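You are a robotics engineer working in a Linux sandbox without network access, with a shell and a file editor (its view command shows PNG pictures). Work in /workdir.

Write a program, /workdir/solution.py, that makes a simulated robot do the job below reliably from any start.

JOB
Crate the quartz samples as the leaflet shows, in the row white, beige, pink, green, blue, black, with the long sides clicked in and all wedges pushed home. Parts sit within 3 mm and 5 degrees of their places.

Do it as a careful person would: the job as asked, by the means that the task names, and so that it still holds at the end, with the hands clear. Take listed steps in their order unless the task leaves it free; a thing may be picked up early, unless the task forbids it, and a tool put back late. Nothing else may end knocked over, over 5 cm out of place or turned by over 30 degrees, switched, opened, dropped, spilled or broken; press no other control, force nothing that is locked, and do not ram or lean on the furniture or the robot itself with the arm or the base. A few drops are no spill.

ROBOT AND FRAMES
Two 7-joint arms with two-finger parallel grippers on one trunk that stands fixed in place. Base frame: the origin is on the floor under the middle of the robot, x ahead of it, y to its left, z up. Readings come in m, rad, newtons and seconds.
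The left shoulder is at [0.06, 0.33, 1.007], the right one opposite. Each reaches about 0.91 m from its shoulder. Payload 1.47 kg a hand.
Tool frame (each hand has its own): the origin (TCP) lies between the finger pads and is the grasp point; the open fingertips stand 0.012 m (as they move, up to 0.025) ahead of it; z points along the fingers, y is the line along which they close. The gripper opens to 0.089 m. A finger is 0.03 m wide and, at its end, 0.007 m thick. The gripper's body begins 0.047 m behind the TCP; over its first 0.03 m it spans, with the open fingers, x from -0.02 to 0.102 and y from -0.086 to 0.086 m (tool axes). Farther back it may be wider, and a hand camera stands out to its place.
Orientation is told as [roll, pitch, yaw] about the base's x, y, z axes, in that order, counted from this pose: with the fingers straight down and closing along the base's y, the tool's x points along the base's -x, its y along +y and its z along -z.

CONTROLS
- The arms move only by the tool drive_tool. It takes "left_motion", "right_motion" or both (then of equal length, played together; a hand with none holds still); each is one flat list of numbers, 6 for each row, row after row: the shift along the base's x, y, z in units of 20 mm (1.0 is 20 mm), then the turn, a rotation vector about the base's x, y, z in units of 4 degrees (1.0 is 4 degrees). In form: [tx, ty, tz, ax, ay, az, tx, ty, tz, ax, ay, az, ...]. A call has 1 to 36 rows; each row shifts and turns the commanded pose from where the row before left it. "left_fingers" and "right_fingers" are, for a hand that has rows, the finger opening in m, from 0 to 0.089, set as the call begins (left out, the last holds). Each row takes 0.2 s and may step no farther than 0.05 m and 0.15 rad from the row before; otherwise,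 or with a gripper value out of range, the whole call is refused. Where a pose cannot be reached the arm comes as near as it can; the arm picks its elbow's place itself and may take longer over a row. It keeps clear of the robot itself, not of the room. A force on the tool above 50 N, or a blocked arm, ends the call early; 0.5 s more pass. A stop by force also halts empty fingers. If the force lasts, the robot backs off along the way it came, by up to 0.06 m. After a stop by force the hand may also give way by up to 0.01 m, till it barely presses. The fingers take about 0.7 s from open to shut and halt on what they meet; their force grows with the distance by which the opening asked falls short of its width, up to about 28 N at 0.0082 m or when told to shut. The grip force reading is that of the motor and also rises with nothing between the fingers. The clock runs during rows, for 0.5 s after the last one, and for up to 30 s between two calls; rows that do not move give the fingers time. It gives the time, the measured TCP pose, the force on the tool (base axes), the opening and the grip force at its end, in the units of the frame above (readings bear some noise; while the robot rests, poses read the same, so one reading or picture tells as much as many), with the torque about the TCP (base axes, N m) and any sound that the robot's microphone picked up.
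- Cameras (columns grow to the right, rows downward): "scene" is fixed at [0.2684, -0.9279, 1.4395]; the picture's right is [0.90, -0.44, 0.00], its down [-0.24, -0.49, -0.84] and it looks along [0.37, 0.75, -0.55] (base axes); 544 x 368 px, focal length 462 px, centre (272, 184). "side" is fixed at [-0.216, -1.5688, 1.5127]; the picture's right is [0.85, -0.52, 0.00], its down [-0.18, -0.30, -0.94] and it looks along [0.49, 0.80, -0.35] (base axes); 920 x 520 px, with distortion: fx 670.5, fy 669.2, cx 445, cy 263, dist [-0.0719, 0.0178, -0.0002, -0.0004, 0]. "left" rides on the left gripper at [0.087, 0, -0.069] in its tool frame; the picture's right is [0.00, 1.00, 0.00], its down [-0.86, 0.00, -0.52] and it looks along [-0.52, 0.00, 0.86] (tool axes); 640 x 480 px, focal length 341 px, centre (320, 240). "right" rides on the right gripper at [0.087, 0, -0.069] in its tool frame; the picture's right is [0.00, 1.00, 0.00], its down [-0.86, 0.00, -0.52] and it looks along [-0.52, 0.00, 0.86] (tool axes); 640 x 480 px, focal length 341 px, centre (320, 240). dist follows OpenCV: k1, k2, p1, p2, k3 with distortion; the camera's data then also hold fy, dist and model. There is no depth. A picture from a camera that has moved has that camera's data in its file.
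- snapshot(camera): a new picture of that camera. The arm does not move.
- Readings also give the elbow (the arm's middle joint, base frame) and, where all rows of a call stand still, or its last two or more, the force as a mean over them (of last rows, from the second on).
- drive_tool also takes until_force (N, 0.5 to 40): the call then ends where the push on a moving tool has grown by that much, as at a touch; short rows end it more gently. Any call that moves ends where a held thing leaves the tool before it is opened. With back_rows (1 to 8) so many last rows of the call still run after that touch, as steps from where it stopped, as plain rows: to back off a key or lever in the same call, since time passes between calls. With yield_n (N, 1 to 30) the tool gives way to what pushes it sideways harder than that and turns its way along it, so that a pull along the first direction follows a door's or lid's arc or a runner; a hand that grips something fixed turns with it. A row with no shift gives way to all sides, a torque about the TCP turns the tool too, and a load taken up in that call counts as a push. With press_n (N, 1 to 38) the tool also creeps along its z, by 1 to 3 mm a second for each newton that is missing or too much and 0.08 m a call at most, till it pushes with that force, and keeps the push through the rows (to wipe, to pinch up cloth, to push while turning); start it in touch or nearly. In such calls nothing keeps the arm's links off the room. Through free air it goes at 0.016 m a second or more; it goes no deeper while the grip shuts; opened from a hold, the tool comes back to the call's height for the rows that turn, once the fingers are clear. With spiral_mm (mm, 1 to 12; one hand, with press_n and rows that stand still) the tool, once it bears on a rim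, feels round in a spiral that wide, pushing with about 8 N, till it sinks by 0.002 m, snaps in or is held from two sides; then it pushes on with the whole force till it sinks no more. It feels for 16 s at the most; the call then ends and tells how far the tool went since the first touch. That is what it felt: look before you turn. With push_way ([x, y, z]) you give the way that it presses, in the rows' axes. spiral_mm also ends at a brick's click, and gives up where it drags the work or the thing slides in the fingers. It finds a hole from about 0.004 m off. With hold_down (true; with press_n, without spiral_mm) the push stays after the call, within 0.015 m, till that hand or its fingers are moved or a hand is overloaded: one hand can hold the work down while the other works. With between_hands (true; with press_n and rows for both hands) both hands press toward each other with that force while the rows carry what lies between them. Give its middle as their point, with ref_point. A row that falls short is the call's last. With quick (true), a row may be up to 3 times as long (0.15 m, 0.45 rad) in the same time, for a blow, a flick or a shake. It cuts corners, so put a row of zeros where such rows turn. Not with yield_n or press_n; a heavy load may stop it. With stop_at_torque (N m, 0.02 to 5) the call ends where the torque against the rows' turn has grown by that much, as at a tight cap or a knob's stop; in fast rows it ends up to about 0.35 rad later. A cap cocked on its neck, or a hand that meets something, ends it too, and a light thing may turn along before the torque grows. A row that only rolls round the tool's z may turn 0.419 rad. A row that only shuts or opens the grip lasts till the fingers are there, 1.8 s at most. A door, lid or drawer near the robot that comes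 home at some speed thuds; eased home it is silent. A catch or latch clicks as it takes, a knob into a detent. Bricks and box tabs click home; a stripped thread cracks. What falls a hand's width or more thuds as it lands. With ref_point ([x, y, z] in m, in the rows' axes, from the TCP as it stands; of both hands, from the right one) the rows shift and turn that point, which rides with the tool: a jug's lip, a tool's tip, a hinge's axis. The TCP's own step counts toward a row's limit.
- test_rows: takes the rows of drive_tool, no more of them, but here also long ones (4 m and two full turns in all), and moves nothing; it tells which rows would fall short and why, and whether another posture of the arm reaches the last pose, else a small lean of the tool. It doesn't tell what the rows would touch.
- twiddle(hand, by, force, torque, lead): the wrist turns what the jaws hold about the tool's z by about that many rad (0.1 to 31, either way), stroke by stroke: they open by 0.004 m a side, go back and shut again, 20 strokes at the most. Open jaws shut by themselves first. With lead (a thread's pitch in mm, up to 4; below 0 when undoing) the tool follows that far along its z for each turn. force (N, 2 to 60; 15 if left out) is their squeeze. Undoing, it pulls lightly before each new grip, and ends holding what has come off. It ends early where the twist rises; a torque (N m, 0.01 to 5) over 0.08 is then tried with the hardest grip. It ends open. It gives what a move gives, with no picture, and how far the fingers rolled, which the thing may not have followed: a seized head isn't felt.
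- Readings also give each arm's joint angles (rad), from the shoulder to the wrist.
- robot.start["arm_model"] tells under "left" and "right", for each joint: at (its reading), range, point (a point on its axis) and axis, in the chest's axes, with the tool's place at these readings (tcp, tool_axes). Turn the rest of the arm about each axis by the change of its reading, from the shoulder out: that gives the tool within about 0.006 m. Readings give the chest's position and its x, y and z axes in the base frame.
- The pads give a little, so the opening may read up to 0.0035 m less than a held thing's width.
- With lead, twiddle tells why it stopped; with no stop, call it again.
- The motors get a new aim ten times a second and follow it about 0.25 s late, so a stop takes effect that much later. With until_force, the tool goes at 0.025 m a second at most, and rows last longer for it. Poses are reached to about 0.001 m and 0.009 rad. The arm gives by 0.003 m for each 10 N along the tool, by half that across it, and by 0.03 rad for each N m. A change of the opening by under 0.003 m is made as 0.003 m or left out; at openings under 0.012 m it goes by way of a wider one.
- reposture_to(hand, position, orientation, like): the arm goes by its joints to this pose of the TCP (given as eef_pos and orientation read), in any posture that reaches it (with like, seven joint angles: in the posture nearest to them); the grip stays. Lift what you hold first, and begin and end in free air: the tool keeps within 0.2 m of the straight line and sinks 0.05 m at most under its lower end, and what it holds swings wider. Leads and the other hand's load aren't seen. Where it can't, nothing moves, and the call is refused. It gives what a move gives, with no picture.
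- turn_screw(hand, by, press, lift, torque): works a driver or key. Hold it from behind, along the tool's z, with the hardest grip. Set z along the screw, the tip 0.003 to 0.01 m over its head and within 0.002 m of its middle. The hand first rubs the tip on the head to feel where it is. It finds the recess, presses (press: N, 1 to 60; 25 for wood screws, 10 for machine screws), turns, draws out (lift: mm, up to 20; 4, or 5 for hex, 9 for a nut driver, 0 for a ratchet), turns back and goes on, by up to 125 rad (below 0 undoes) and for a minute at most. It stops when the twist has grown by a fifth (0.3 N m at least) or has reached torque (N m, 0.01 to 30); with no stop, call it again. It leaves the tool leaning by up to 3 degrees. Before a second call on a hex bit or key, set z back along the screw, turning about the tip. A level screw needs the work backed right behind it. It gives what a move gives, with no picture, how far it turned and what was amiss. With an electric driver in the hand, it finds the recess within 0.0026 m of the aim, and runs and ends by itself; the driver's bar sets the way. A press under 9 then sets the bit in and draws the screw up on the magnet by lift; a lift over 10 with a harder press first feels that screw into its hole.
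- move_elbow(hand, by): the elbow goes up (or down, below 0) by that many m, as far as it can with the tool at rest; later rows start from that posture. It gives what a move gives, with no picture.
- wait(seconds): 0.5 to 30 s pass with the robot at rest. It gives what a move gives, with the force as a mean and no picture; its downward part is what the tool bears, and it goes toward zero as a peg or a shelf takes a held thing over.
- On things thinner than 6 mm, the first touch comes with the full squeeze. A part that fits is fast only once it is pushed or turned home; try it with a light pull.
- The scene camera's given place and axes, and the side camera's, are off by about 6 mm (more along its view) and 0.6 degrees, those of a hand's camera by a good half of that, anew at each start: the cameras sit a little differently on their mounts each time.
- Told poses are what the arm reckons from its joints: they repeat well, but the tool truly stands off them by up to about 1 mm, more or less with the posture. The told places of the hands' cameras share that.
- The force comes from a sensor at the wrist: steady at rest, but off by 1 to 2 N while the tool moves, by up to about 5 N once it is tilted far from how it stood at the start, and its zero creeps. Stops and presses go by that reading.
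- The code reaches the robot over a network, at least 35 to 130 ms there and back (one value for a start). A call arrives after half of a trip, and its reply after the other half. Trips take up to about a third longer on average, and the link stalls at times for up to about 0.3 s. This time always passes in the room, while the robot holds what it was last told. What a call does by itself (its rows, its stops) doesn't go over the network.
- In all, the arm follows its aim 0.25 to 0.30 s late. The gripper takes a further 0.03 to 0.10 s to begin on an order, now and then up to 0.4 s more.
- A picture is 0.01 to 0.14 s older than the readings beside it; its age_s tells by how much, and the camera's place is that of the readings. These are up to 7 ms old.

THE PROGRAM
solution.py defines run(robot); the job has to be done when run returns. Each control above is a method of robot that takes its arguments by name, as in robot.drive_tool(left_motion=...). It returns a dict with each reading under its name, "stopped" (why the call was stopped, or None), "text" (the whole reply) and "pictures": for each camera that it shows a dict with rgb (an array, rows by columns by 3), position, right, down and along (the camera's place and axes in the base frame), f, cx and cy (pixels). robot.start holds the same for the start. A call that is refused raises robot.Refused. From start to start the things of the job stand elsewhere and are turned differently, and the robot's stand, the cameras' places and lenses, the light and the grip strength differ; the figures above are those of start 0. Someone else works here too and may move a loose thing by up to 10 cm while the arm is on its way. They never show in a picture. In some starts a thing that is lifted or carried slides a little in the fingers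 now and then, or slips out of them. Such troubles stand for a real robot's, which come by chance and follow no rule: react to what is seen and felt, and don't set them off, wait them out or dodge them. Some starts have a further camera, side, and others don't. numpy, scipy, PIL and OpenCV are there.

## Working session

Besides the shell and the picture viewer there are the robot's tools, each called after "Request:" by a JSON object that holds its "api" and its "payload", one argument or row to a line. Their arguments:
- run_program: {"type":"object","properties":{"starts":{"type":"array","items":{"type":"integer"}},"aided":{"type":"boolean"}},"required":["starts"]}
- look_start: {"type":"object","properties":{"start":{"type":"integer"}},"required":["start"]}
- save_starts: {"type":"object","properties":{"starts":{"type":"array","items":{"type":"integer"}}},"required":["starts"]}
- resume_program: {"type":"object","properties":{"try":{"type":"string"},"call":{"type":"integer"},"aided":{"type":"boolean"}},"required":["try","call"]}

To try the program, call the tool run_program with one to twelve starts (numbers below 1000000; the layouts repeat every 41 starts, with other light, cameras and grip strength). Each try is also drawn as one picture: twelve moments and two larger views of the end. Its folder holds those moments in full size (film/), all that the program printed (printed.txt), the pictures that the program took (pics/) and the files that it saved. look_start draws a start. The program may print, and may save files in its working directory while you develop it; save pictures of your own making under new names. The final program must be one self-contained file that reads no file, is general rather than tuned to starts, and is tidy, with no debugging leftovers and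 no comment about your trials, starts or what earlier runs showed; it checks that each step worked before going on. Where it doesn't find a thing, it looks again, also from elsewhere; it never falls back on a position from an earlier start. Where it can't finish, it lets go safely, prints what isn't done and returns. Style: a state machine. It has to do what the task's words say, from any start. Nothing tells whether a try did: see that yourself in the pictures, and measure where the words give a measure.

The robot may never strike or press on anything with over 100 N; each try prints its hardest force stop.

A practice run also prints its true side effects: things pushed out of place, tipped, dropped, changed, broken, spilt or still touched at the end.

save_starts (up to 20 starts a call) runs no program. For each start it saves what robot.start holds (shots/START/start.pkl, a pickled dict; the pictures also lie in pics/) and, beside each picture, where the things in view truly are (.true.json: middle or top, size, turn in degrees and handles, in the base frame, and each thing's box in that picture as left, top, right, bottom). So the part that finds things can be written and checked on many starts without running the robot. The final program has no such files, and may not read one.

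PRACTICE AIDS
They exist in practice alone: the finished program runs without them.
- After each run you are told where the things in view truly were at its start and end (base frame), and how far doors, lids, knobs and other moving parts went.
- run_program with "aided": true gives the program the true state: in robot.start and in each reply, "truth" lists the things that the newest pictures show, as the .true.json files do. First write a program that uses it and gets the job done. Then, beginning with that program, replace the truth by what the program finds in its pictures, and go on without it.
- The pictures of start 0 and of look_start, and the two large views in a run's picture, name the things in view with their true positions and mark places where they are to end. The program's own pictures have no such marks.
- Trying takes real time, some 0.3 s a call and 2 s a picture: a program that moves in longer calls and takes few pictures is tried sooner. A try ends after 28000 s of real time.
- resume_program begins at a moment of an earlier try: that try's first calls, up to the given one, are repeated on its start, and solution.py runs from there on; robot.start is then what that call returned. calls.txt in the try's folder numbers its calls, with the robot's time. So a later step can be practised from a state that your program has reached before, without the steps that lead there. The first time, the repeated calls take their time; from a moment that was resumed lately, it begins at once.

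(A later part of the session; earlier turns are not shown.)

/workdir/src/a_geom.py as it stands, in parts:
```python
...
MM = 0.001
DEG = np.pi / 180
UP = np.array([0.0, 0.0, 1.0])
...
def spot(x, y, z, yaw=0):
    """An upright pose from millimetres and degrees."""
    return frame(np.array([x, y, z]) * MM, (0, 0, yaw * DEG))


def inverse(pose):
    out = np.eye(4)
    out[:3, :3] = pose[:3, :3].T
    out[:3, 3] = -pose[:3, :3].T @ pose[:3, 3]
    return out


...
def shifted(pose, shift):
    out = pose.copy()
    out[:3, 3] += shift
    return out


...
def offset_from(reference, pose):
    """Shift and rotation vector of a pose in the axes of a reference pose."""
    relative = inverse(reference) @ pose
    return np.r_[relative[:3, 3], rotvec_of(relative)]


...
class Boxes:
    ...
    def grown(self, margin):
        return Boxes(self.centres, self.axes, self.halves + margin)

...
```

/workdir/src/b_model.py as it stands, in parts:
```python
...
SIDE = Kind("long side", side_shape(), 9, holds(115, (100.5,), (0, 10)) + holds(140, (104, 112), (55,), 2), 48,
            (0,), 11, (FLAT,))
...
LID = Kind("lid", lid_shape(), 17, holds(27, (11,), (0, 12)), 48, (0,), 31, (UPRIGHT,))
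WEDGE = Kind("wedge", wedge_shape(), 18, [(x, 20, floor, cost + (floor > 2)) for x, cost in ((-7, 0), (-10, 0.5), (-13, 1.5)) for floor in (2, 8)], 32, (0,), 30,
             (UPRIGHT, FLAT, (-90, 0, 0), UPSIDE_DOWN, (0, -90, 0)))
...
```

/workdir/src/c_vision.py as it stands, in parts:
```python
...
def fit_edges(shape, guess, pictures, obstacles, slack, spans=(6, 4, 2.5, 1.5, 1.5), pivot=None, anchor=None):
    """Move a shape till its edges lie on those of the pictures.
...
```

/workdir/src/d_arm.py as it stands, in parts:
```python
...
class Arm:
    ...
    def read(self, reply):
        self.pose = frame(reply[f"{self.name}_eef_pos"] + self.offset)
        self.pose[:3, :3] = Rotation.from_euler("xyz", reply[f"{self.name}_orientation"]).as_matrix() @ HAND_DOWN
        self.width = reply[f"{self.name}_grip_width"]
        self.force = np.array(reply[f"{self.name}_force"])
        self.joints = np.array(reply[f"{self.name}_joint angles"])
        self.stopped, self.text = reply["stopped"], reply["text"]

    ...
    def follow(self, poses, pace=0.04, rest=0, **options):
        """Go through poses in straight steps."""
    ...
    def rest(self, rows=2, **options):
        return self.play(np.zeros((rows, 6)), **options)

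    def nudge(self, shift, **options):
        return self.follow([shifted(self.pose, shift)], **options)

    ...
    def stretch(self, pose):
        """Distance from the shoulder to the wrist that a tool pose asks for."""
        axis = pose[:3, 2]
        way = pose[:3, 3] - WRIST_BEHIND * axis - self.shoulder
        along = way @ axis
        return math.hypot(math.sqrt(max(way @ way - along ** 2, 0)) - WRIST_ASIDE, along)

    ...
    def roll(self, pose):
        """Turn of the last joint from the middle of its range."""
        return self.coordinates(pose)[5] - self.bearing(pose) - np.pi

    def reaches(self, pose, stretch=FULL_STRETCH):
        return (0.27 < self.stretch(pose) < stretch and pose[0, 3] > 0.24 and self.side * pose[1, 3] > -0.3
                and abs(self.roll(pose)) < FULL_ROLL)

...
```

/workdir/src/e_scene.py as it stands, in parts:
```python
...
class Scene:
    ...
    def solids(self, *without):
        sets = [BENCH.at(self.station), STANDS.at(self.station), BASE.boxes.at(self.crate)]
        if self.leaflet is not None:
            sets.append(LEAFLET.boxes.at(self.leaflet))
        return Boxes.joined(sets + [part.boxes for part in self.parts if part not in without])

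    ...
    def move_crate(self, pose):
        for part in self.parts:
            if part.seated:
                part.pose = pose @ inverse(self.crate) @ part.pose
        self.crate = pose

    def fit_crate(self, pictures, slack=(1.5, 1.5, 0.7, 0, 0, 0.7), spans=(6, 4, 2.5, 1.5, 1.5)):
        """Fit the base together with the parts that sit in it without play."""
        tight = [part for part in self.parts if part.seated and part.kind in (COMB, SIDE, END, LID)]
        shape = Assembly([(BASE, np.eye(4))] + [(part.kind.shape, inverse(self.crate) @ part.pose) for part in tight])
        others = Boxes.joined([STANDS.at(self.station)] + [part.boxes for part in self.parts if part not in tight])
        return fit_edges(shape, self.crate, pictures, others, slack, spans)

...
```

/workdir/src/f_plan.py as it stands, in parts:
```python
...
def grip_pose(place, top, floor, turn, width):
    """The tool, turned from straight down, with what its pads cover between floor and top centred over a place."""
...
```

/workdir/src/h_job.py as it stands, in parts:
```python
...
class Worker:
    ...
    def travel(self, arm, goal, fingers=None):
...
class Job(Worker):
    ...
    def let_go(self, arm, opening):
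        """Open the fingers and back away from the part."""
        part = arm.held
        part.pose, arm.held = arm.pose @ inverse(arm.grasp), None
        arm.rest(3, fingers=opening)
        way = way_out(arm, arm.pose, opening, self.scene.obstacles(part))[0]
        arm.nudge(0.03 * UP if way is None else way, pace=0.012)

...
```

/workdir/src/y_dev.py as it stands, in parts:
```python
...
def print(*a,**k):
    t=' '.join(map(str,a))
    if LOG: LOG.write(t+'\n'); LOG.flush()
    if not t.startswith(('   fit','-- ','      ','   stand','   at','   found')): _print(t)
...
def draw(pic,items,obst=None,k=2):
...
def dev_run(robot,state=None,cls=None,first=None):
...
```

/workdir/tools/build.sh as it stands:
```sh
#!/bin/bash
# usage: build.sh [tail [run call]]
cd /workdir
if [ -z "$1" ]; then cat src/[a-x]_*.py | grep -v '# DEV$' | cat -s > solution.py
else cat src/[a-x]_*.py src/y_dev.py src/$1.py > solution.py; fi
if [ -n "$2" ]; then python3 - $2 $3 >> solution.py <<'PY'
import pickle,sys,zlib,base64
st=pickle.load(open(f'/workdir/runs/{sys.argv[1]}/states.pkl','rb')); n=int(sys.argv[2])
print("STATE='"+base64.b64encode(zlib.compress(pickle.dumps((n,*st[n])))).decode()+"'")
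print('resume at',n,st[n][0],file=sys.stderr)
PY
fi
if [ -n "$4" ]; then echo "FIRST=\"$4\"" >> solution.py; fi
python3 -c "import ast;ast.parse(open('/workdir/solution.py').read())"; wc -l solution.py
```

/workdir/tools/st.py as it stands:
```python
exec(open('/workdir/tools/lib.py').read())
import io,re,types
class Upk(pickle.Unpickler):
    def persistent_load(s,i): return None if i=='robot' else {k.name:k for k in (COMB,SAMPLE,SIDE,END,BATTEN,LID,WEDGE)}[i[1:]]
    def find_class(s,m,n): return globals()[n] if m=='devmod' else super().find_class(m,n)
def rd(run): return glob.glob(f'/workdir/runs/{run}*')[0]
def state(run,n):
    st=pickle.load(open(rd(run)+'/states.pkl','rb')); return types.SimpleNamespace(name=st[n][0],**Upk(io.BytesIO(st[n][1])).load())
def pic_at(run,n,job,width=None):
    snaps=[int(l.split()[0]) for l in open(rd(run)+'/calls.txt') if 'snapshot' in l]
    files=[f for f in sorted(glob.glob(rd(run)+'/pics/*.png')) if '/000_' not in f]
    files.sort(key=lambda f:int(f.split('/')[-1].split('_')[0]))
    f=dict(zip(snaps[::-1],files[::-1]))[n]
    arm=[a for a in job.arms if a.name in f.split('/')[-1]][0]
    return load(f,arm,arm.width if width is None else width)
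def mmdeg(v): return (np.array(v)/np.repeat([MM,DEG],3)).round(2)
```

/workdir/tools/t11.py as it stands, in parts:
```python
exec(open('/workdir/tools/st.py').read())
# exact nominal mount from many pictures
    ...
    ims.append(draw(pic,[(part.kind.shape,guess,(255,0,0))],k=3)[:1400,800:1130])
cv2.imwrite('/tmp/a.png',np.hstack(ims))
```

```bash
cd /workdir; ls runs/017_start3 | tr '\n' ' '; sed -n '/== #287/,/== #325/p' runs/017_start3/log.txt | cut -c1-190 | sed 's/ J=.*//'; grep -B3 -A3 "fell short" runs/017_start3/log.txt | cut -c1-220
```

```text
calls.txt film film.png log.txt ov_252.jpg ov_260.jpg ov_266.jpg ov_272.jpg ov_275.jpg ov_281.jpg ov_287.jpg ov_289.jpg ov_295.jpg ov_305.jpg ov_309.jpg ov_315.jpg ov_325.jpg ov_328.jpg ov_335.jpg ov_345.jpg ov_349.jpg ov_357.jpg ov_367.jpg ov_373.jpg pics printed.txt solution.py states.pkl == #287 far right wedge: right tilt-16 lean0 tw0 x-3 z29 open42 cost1.9
   #288 t=606 r17 fingers=0.042 [ 423.4 -135.9  826.9] F=[0.1, 0.1, -0.2] w=41.6  g=0.0 T=[0.03, 0.04, -0.01]
   fit part [ 1.1  0.5 -0.2 -0.  -0.   0.3] share 0.73 n 66 doubt [0.2 0.1 0.7 0.5 0.4 0.4]
-- grip 289
   #290 t=607 r3  [ 425.9 -130.4  798.1] F=[0.0, 0.0, -0.1] w=41.6  g=0.2 T=[0.03, 0.04, -0.01]
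   #291 t=609 r7 force=4 [ 428.  -120.8  769. ] F=[0.4, -0.3, -0.1] w=41.6  g=0.0 T=[0.08, 0.07, 0.0]
   #292 t=611 r3 fingers=0.0 [ 427.7 -120.7  769.1] F=[0.1, -0.3, 0.2] w=17.9  g=27.8 T=[0.07, 0.03, -0.01]
   #293 t=612 r1  [ 427.1 -120.7  775. ] F=[0.3, -0.3, -0.4] w=17.9  g=27.4 T=[0.09, 0.08, 0.0]
-- carry 293
   #294 t=618 r30  [735.  -35.1 922. ] F=[0.1, -0.2, -0.3] w=17.9  g=28.1 T=[0.04, -0.03, 0.01]
   fit part [ 1.9  0.  -2.9  0.  -0.8  0. ] share 0.85 n 38 doubt [0.5 0.3 0.7 0.5 0.4 0.4]
   fit part [-0.4  0.  -0.1  0.   0.   0. ] share 0.61 n 38 doubt [0.2 0.2 0.2 0.1 0.1 0.2]
   fit crate [ 0.1  0.7  0.2  0.   0.  -0.2] share 0.50 n 242 doubt [0.1 0.1 0.2 0.  0.  0.1] crate-station [ 0.6  2.5  0.3 -0.4]
-- push_in 295
   #296 t=620 r1  [731.2 -34.7 920.9] F=[0.3, 0.1, 0.1] w=17.9  g=27.9 T=[0.0, 0.02, 0.01]
   at [-32.7  -0.1   2.2   0.1  -0.1  -0.2]
   #297 t=621 r5 force=6 [716.5 -35.  919.8] F=[1.5, -0.1, -1.3] w=17.9  g=28.2 T=[0.06, -0.05, -0.01]
   at [-18.3   0.1   1.1  -0.3   0.5   0.3]
   #298 t=624 r11 force=6 [697.6 -35.  919. ] F=[3.4, 0.4, -3.7] w=17.9  g=27.6 T=[0.05, -0.14, 0.0]
   at [ 0.9  0.3  0.3  0.  -0.   0.1]
   #299 t=626 r5 n=8 way=[-1.  0. -0.] [697.3 -35.2 919. ] F=[7.6, 0.9, -4.5] w=17.9  g=28.2 T=[0.05, -0.12, -0.01]
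   #299 t=626 r5 n=8 way=[-1.  0. -0.] [697.3 -35.2 919. ] F=[7.6, 0.9, -4.5] w=17.9 
   at [ 1.1  0.5  0.3 -0.1  0.1 -0. ]
   #300 t=628 r5 n=14 way=[-1.  0. -0.] [691.3 -39.7 919.1] F=[8.5, -2.8, -4.4] w=17.9  g=27.5 T=[0.06, -0.13, -0.05]
   #300 t=628 r5 n=14 way=[-1.  0. -0.] [691.3 -39.7 919.1] F=[8.5, -2.8, -4.4] w=17.9 
   at [ 7.1  5.1  0.4  0.1  0.  -0.4]
   #301 t=629 r5 n=20 way=[-1.  0. -0.] [677.1 -41.  919.3] F=[8.0, -4.2, -3.9] w=17.9  g=27.4 T=[0.0, -0.1, 0.0]
   #301 t=629 r5 n=20 way=[-1.  0. -0.] [677.1 -41.  919.3] F=[8.0, -4.2, -3.9] w=17.9 
   at [21.3  6.5  0.6  0.2  0.  -0.3]
   #302 t=631 r4 n=1 way=[-1.  0. -0.] [677.3 -40.8 919.2] F=[0.2, -6.9, -1.7] w=17.9  g=28.1 T=[-0.06, -0.06, 0.1]
   #302 t=631 r4 n=1 way=[-1.  0. -0.] [677.3 -40.8 919.2] F=[0.2, -6.9, -1.7] w=17.9 
   at [21.2  6.4  0.5  0.4 -0.3 -0. ]
-- release 302
   #303 t=633 r3 fingers=0.024 [677.3 -40.9 919.1] F=[0.5, -0.2, -0.1] w=24.1  g=0.2 T=[0.04, 0.04, 0.01]
   #304 t=634 r5  [659.  -33.9 978.6] F=[0.1, 0.1, -0.7] w=24.1  g=0.0 T=[-0.01, -0.04, -0.01]
   fit crate [ 0.2  1.7 -0.6 -0.  -0.   0.2] share 0.10 n 472 doubt [0.2 0.2 0.3 0.  0.  0.1] crate-station [ 0.7  3.4 -0.6  0. ]
   fit part [ 1.4  0.2  0.2 -0.1  0.   0.1] share 0.15 n 28 doubt [0.6 0.9 3.  2.  1.  1.7]
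-- choose 305
== #305 far left wedge: left tilt-16 lean0 tw0 x-3 z35 open42 cost1.7
   #306 t=640 r18  [ 546.9 -562.  1069. ] F=[0.1, -0.1, -0.2] w=24.1  g=0.0 T=[0.03, 0.01, -0.01]
   #307 t=641.1 move_elbow pos=[ 548.6  559.7 1070.2] left
   #308 t=646 l19 fingers=0.042 [494.3 163.8 832.2] F=[0.6, 0.0, 0.6] w=42.4  g=0.1 T=[0.04, 0.08, -0.04]
   fit part [-0.2 -0.3 -0.2  0.   0.1  0.6] share 0.81 n 48 doubt [0.3 0.1 0.6 0.5 0.4 0.5]
-- grip 309
   #310 t=647 l4  [497.7 156.  802.6] F=[0.4, 0.4, 0.7] w=42.4  g=0.0 T=[-0.02, 0.05, -0.03]
   #311 t=649 l6 force=4 [498.2 147.5 774.7] F=[0.6, 0.1, 0.7] w=42.4  g=0.0 T=[0.02, 0.07, -0.04]
   #312 t=651 l3 fingers=0.0 [498.4 147.4 774.8] F=[0.6, 0.1, 0.7] w=17.9  g=28.2 T=[0.02, 0.08, -0.04]
   #313 t=652 l1  [497.9 147.4 781. ] F=[0.6, 0.4, 0.2] w=17.9  g=28.4 T=[-0.05, 0.08, -0.04]
-- carry 313
   #314 t=660 l35  [736.2  76.2 927.7] F=[0.8, 0.2, 0.7] w=17.9  g=27.5 T=[-0.02, 0.14, -0.03]
   fit part [ 2.2 -0.3 -2.9 -0.1 -0.6 -0.1] share 0.79 n 39 doubt [0.5 0.3 0.9 0.5 0.5 0.4]
   fit part [ 0.  -0.2 -0.  -0.   0.  -0.1] share 0.74 n 38 doubt [0.2 0.2 0.2 0.1 0.1 0.2]
   fit crate [-0.7 -1.5 -0.1  0.   0.  -0.3] share 0.19 n 208 doubt [0.3 0.3 0.4 0.  0.  0.2] crate-station [-0.2  0.2 -0.1 -0.5]
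-- push_in 315
   #316 t=661 l1  [733.1  75.8 928. ] F=[0.4, -0.2, 0.8] w=17.9  g=27.5 T=[0.03, 0.08, 0.0]
   at [-33.1  -0.2   2.9  -0.1   0.1   0.2]
   #317 t=662 l6 force=6 [719.   75.8 926.3] F=[2.5, -0.4, 0.9] w=17.9  g=27.9 T=[-0.05, 0.07, 0.0]
   at [-19.   -0.2   1.2  -0.2   0.2   0.2]
   #318 t=664 l11 force=6 [718.6  76.6 926.6] F=[0.5, 0.3, 0.6] w=17.9 row 3 : FORCE g=27.7 T=[-0.04, 0.09, -0.03]
   at [-18.4  -0.8   1.5   0.2  -0.2  -0. ]
   #319 t=666 l5 n=8 way=[-1.  0. -0.] [717.4  76.7 926.7] F=[7.8, -0.8, -0.8] w=17.9  g=27.9 T=[-0.07, -0.15, -0.01]
   #319 t=666 l5 n=8 way=[-1.  0. -0.] [717.4  76.7 926.7] F=[7.8, -0.8, -0.8] w=17.9 
   at [-17.7  -0.8   1.6   0.3   0.6   0. ]
   #320 t=667 l5 n=14 way=[-1.  0. -0.] [713.6  78.7 927.7] F=[9.9, 0.7, 0.1] w=17.9  g=28.1 T=[-0.02, -0.16, -0.08]
   #320 t=667 l5 n=14 way=[-1.  0. -0.] [713.6  78.7 927.7] F=[9.9, 0.7, 0.1] w=17.9 
   at [-14.   -2.9   2.6   0.1   0.9   0.1]
   #321 t=669 l5 n=20 way=[-1.  0. -0.] [703.   79.9 928.2] F=[8.8, 2.0, 1.4] w=17.9  g=28.0 T=[0.06, -0.11, -0.14]
   #321 t=669 l5 n=20 way=[-1.  0. -0.] [703.   79.9 928.2] F=[8.8, 2.0, 1.4] w=17.9 
   at [-3.4 -4.1  3.1 -0.   0.7  0. ]
   #322 t=670 l4 n=1 way=[-1.  0. -0.] [701.2  76.3 926. ] F=[0.7, 0.0, 1.0] w=17.9  g=27.9 T=[0.01, 0.13, -0.02]
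   #322 t=670 l4 n=1 way=[-1.  0. -0.] [701.2  76.3 926. ] F=[0.7, 0.0, 1.0] w=17.9 
   at [-1.1 -0.3  0.9  0.2 -0.1 -0. ]
-- release 322
   #323 t=672 l3 fingers=0.024 [701.4  76.3 926.2] F=[0.6, 0.0, 1.0] w=24.1 heard: thud g=0.1 T=[0.01, 0.12, -0.02]
   #323 t=672 l3 fingers=0.024 [701.4  76.3 926.2] F=[0.6, 0.0, 1.0] w=24.1 heard: thud
   #324 t=674 l5  [684.8  76.4 983.5] F=[0.7, 0.1, 0.7] w=24.1  g=0.1 T=[-0.02, 0.12, -0.03]
   fit crate [-1.3  1.2  0.3  0.   0.   0.6] share 0.17 n 392 doubt [0.2 0.2 0.3 0.  0.  0.1] crate-station [-0.8  2.9  0.4  0.3]
   fit part [-1.7  0.9  0.9  0.1 -0.1  0.4] share 0.31 n 44 doubt [0.6 0.7 1.7 2.  0.7 1.6]
-- choose 325
== #325 near right wedge: right tilt8 lean0 tw0 x-9 z28 open42 cost0.4
   #332 t=689 r1  [414.4 -67.7 773.6] F=[0.3, -0.1, -0.4] w=17.9  g=28.2 T=[0.04, 0.06, 0.0] J=[ 28  13   7 140  11  22 -56]
-- carry 332
   #333 t=696 r29  [511.2 -32.5 928.9] F=[-2.8, -2.2, 10.4] w=17.9  g=28.4 T=[0.02, -0.25, -0.05] J=[ 28  11   8 112  -9  50  41]
Trouble in carry: the arm fell short
-- recover 333
-- carry 333
   #334 t=697 r3  [512.  -33.3 921.7] F=[0.1, -0.1, 10.5] w=17.9  g=27.9 T=[-0.05, -0.32, -0.01] J=[ 27  11   8 113  -8  49  40]
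--
   #353 t=725 l1  [703.5 488.7 772.7] F=[0.7, 0.0, 0.7] w=17.9  g=27.9 T=[0.0, 0.11, -0.01] J=[  7  49 -27  85  27  44  -7]
-- carry 353
   #354 t=732 l30  [513.6  76.9 927.4] F=[-1.1, 1.1, 9.9] w=17.9  g=28.4 T=[0.08, -0.19, 0.04] J=[ 49   7 -19 118  -3  48  32]
Trouble in carry: the arm fell short
-- recover 354
   #355 t=733 l1  [512.6  76.6 921.4] F=[1.5, 0.7, 10.1] w=17.9  g=28.2 T=[0.13, -0.28, 0.02] J=[ 49   7 -19 119  -3  46  32]
-- carry 355
```

View /workdir/runs/017_start3/film.png

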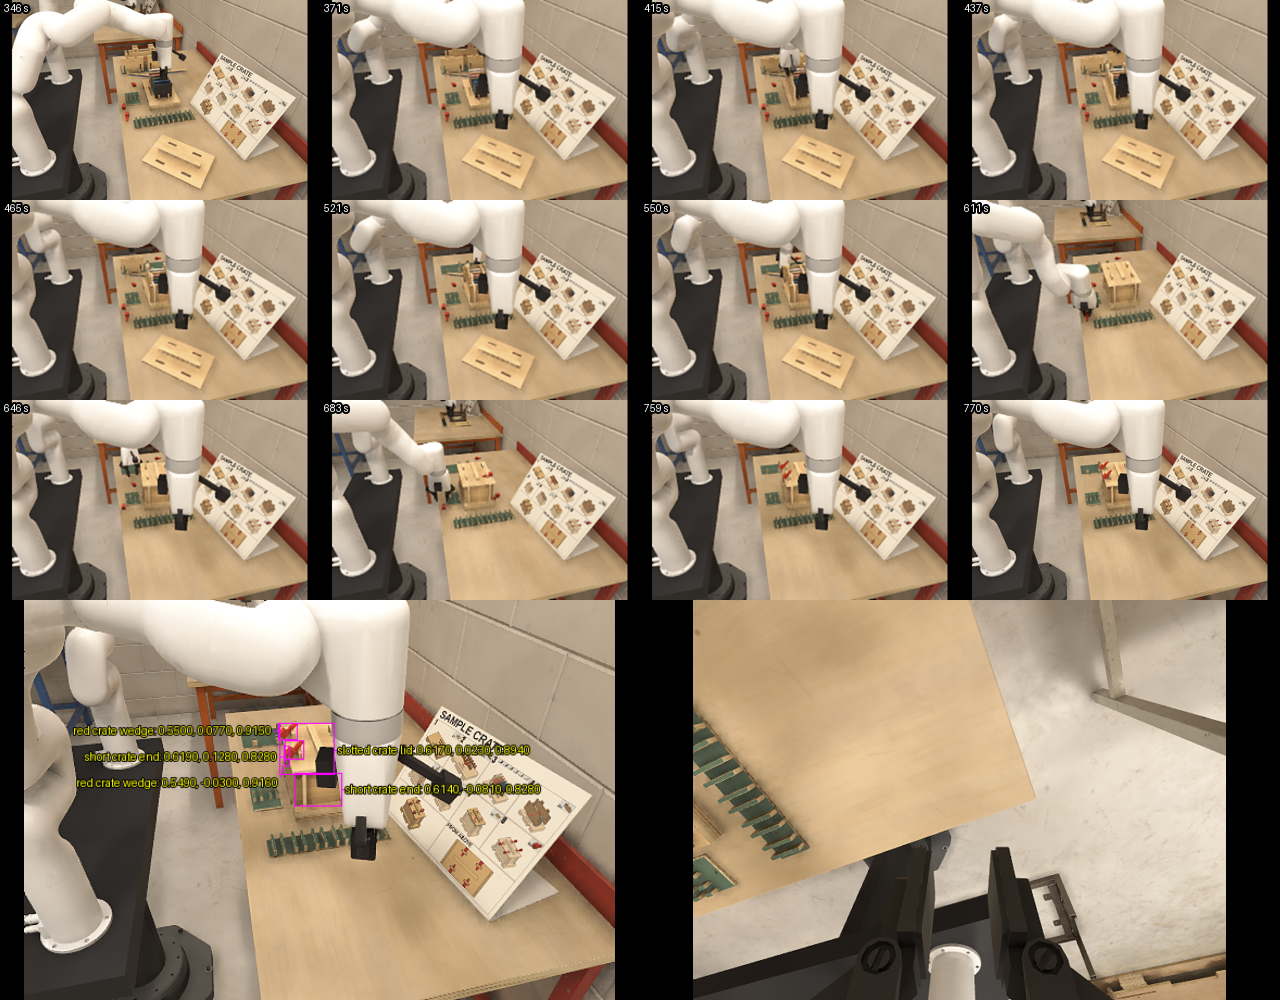

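```bash
cd /workdir; cat > tools/t12.py <<'EOF'
exec(open('/workdir/tools/st.py').read())
b=state('017',305); pic=pic_at('017',305,b)
sc=b.scene; best=None
for dx in range(-24,1,6):
  for yaw in(-4,0,4):
    s2=replace(sc,parts=[replace(p) for p in sc.parts]); s2.move_crate(sc.crate@spot(dx,0,0,yaw))
    f=s2.fit_crate([pic],(6,6,0.7,0,0,3),(14,9,5,3,2,1.5))
    if best is None or f.share>best.share: best=f
print(best.share,best.count,mmdeg(offset_from(sc.crate,best.pose))); sc.move_crate(best.pose)
w=b.plan.part
f=fit_edges(WEDGE.shape,w.pose,[pic],sc.solids(w),(3,2,0.5,0.5,0.5,3)); print(f.share,mmdeg(offset_from(w.pose,f.pose)),mmdeg(f.doubt))
im=draw(pic,[(p.kind.shape,p.pose,(255,0,0)) for p in sc.parts if p.seated and p.kind in(LID,SIDE,WEDGE)],sc.solids().grown(-0.0004),k=3)
cv2.imwrite('/tmp/a.png',im[300:1200,400:1500])
EOF
python3 tools/t12.py; ls runs/017_start3/pics | tail -8
```

```text
0.538690517974656 474 [-15.49  -1.04   0.17   0.     0.    -5.69]
0.53680690735002 [-0.48 -0.9  -0.08  0.02  0.02  3.13] [0.28 0.16 0.48 0.49 0.42 0.44]
414_left.json
414_left.png
416_left.json
416_left.png
419_left.json
419_left.png
421_left.json
421_left.png
```

View /tmp/a.png

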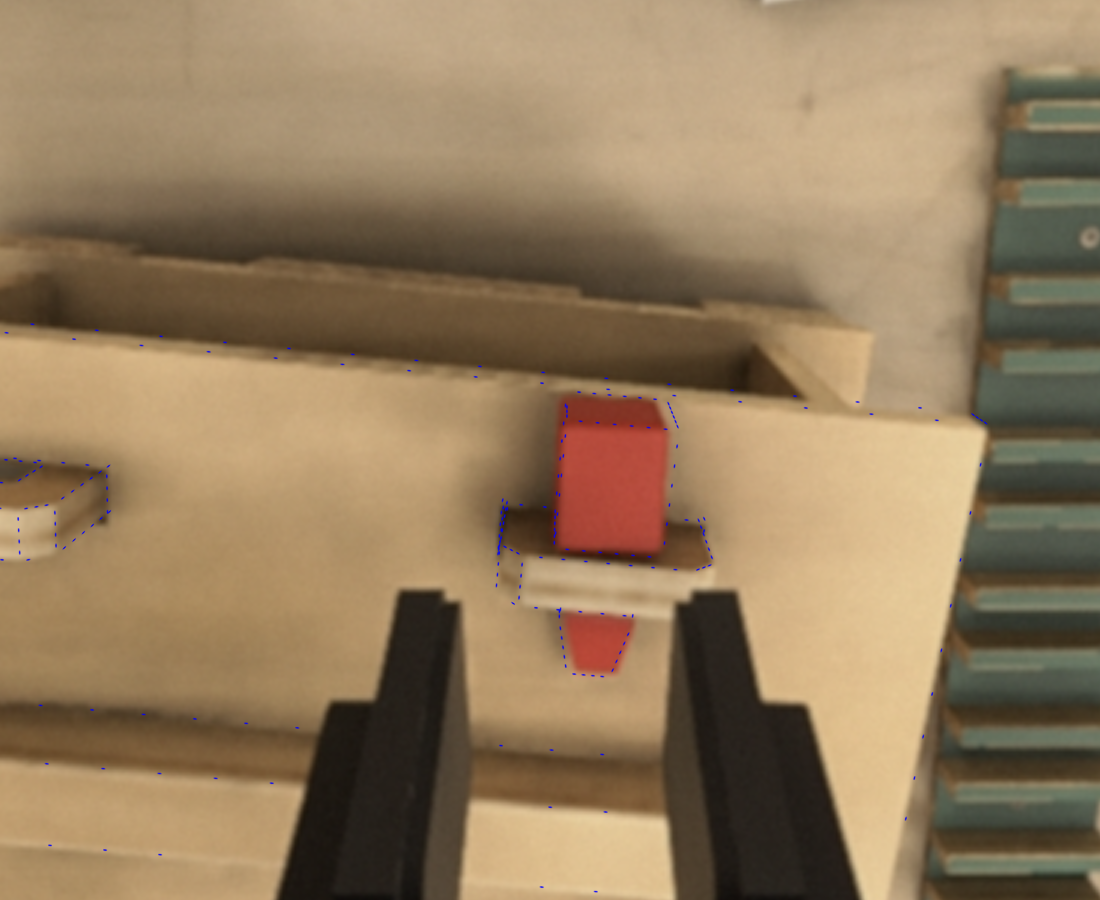

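```bash
cd /workdir; cat > src/z_exp1.py <<'EOF'
class J(DevJob):
    def tr(s,tag):
        r=s.robot.snapshot(camera=s.plan.arm.name); T=s.robot.truth
        print(tag,[(t['name'][-8:],np.round(np.array(t['centre'])*1000,1).tolist(),t['yaw'],{k:v for k,v in t.items() if k not in('name','centre','yaw','size','box','boxes')}) for t in T if t['centre'][2]>0.885])
    def push_in(s):
        plan=s.plan; arm,inward=plan.arm,plan.goal[:3,0]
        s.tr('before')
        arm.follow([shifted(plan.goal, -33*MM*inward + 2.5*MM*UP) @ arm.grasp], pace=0.01)
        arm.follow([shifted(plan.goal, -18*MM*inward + 1*MM*UP) @ arm.grasp], pace=0.003, until_force=6)
        for d in(-8,-5,-3,-2,-1,0,1,2):
            arm.follow([shifted(plan.goal, d*MM*inward + 0.5*MM*UP) @ arm.grasp], pace=0.002, rest=2)
            print(d,mmdeg(offset_from(plan.goal, arm.pose @ inverse(arm.grasp))).round(1),arm.force)
            if d in(-3,0,2): s.tr('  t')
        s.let_go(arm,0.024); plan.part.pose=plan.goal; plan.part.seated=True
        s.tr('released')
        for yaw in(90,-90):
            pinch=plan.goal@grip_pose((5*MM,0),20*MM,11*MM,spot(0,0,0,yaw),32*MM)
            print(arm.reaches(pinch),arm.stretch(pinch),arm.roll(pinch)/DEG)
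            if arm.reaches(pinch): break
        s.travel(arm,shifted(pinch,0.035*UP),0.046)
        arm.follow([pinch],pace=0.004,until_force=4)
        for w in(0.034,0.031,0.027,0):
            arm.rest(5,fingers=w); print(w,arm.width,arm.force,[l for l in arm.text.split('\n') if 'heard' in l or 'right_grasp' in l]); s.tr('  p')
        arm.rest(3,fingers=0.046); arm.nudge(0.05*UP,pace=0.01); s.tr('end')
def run(robot): dev_run(robot,globals().get('STATE'),J,globals().get('FIRST'))
EOF
tools/build.sh z_exp1 017_start3 295
```

```text
1924 solution.pyresume at 295 push_in
```

Request:
{"api": "resume_program", "payload": {
  "try": "017_start3",
  "call": 295,
  "aided": true
}}

```text
start 3: the program ran to its end; ended at 662 s after 30 calls; force stops 0; side effects: none; picture: runs/018_start3/film.png
truly, at the start (base frame, m): notched comb middle [0.45, 0.02, 0.766], turned -90.0 degrees; short crate end middle [0.512, 0.33, 0.798], turned 0.0 degrees; padded batten middle [0.787, 0.077, 0.747], turned -88.0 degrees; notched comb middle [0.494, 0.02, 0.766], turned -90.0 degrees; short crate end middle [0.688, 0.33, 0.798], turned 0.0 degrees; padded batten middle [0.644, 0.23, 0.747], turned -25.0 degrees; white quartz sample middle [0.625, -0.195, 0.786], turned -90.0 degrees; beige quartz sample middle [0.475, -0.195, 0.786], turned -90.0 degrees; pink quartz sample middle [0.725, -0.195, 0.786], turned -90.0 degrees; green quartz sample middle [0.525, -0.195, 0.786], turned -90.0 degrees; blue quartz sample middle [0.675, -0.195, 0.786], turned -90.0 degrees; black quartz sample middle [0.575, -0.195, 0.786], turned -90.0 degrees; slotted crate lid middle [0.597, -0.437, 0.753], turned 137.0 degrees; red crate wedge middle [0.725,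 0.499, 0.75], turned -68.0 degrees; red crate wedge middle [0.494, 0.165, 0.75], turned 14.0 degrees; red crate wedge middle [0.417, -0.043, 0.75], turned -9.0 degrees
truly, at the end (base frame, m): notched comb middle [0.6, 0.023, 0.785], turned -90.0 degrees; short crate end middle [0.626, 0.127, 0.828], turned 0.0 degrees; padded batten middle [0.652, 0.022, 0.872], turned -90.0 degrees; short crate end middle [0.625, -0.082, 0.828], turned 0.0 degrees; padded batten middle [0.6, 0.023, 0.872], turned 90.0 degrees; white quartz sample middle [0.627, 0.105, 0.824], turned 179.0 degrees; beige quartz sample middle [0.626, 0.072, 0.824], turned 0.0 degrees; pink quartz sample middle [0.625, 0.039, 0.824], turned 179.0 degrees; green quartz sample middle [0.625, 0.006, 0.824], turned 179.0 degrees; blue quartz sample middle [0.626, -0.027, 0.824], turned 0.0 degrees; black quartz sample middle [0.626, -0.06, 0.824], turned -1.0 degrees; slotted crate lid middle [0.625, 0.023, 0.894], turned -90.0 degrees; red crate wedge middle [0.725, 0.499, 0.75], turned -68.0 degrees; red crate wedge middle [0.494, 0.165, 0.75], turned 14.0 degrees; red crate wedge middle [0.417, -0.043, 0.75], turned -9.0 degrees; red crate wedge middle [0.679, -0.033, 0.899], turned 90.0 degrees
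0.4]
-3 [-3.4 -0.1  0.2  0.4 -0.3 -0.1] [ 0.5 -0.3 -1.2]
  t [('rate lid', [625.0, 23.0, 894.0], -90.0, {'tilt': 0, 'foot_top_z': [0.88, 0.907]}), ('te wedge', [684.0, -33.0, 900.0], 89.0, {'tilt': 1, 'foot_top_z': [0.89, 0.91]})]
-2 [-2.2  0.1  0.3 -0.1 -0.2  0.3] [ 0.5  0.1 -2.4]
-1 [-1.2  0.3  0.3 -0.1  0.  -0.2] [ 1.2 -0.7 -3. ]
0 [ 0.5 -0.3  0.5 -0.1  0.  -0.2] [ 0.9 -0.7 -2.9]
  t [('rate lid', [625.0, 23.0, 894.0], -90.0, {'tilt': 0, 'foot_top_z': [0.88, 0.907]}), ('te wedge', [680.0, -33.0, 900.0], 89.0, {'tilt': 0, 'foot_top_z': [0.89, 0.91]})]
1 [ 0.6 -0.3  0.5 -0.1  0.1  0.3] [-0.3 -0.2 -2.9]
2 [ 0.6 -0.   0.6  0.2  0.2 -0.1] [ 5.5  2.3 -4.7]
  t [('rate lid', [625.0, 23.0, 894.0], -90.0, {'tilt': 0, 'foot_top_z': [0.88, 0.907]}), ('te wedge', [679.0, -33.0, 900.0], 89.0, {'tilt': 0, 'foot_top_z': [0.89, 0.91]})]
released [('rate lid', [625.0, 23.0, 894.0], -90.0, {'tilt': 0, 'foot_top_z': [0.88, 0.907]}), ('te wedge', [680.0, -33.0, 899.0], 90.0, {'tilt': 0, 'foot_top_z': [0.889, 0.909]})]
False 0.6437822464059468 64.58259284689294
False 0.6437822464059468 -115.41740715310704
0.034 0.0341 [ 0.2  0.  -0.6] ['right_grasp_force: 0.1']
  p [('rate lid', [625.0, 23.0, 894.0], -90.0, {'tilt': 0, 'foot_top_z': [0.88, 0.907]}), ('te wedge', [680.0, -33.0, 899.0], 90.0, {'tilt': 0, 'foot_top_z': [0.889, 0.909]})]
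0.031 0.0312 [ 2.3 -0.3 -0.2] ['right_grasp_force: 1.4']
  p [('rate lid', [625.0, 23.0, 894.0], -90.0, {'tilt': 0, 'foot_top_z': [0.88, 0.907]}), ('te wedge', [679.0, -33.0, 899.0], 90.0, {'tilt': 0, 'foot_top_z': [0.889, 0.909]})]
0.027 0.0308 [ 4.1  0.  -0.6] ['right_grasp_force: 11.2']
  p [('rate lid', [625.0, 23.0, 894.0], -90.0, {'tilt': 0, 'foot_top_z': [0.88, 0.907]}), ('te wedge', [679.0, -33.0, 899.0], 90.0, {'tilt': 0, 'foot_top_z': [0.889, 0.909]})]
0 0.0308 [ 4.4  0.2 -0.5] ['right_grasp_force: 26.9']
  p [('rate lid', [625.0, 23.0, 894.0], -90.0, {'tilt': 0, 'foot_top_z': [0.88, 0.907]}), ('te wedge', [679.0, -33.0, 899.0], 90.0, {'tilt': 0, 'foot_top_z': [0.889, 0.909]})]
   #324 t=662 r6  [687.2 -34.4 958.3] F=[-0.5, 0.0, 0.0] w=46.4 right hand out of reach, approached as far as the arm can: row 5 (row 5: the arm is stretched; short by 0.007 m and 0.0 rad)
end [('rate lid', [625.0, 23.0, 894.0], -90.0, {'tilt': 0, 'foot_top_z': [0.88, 0.907]}), ('te wedge', [679.0, -33.0, 899.0], 90.0, {'tilt': 0, 'foot_top_z': [0.889, 0.909]})]
Not done: far right wedge, far left wedge, near right wedge, near left wedge
real 73.41389727592468
```

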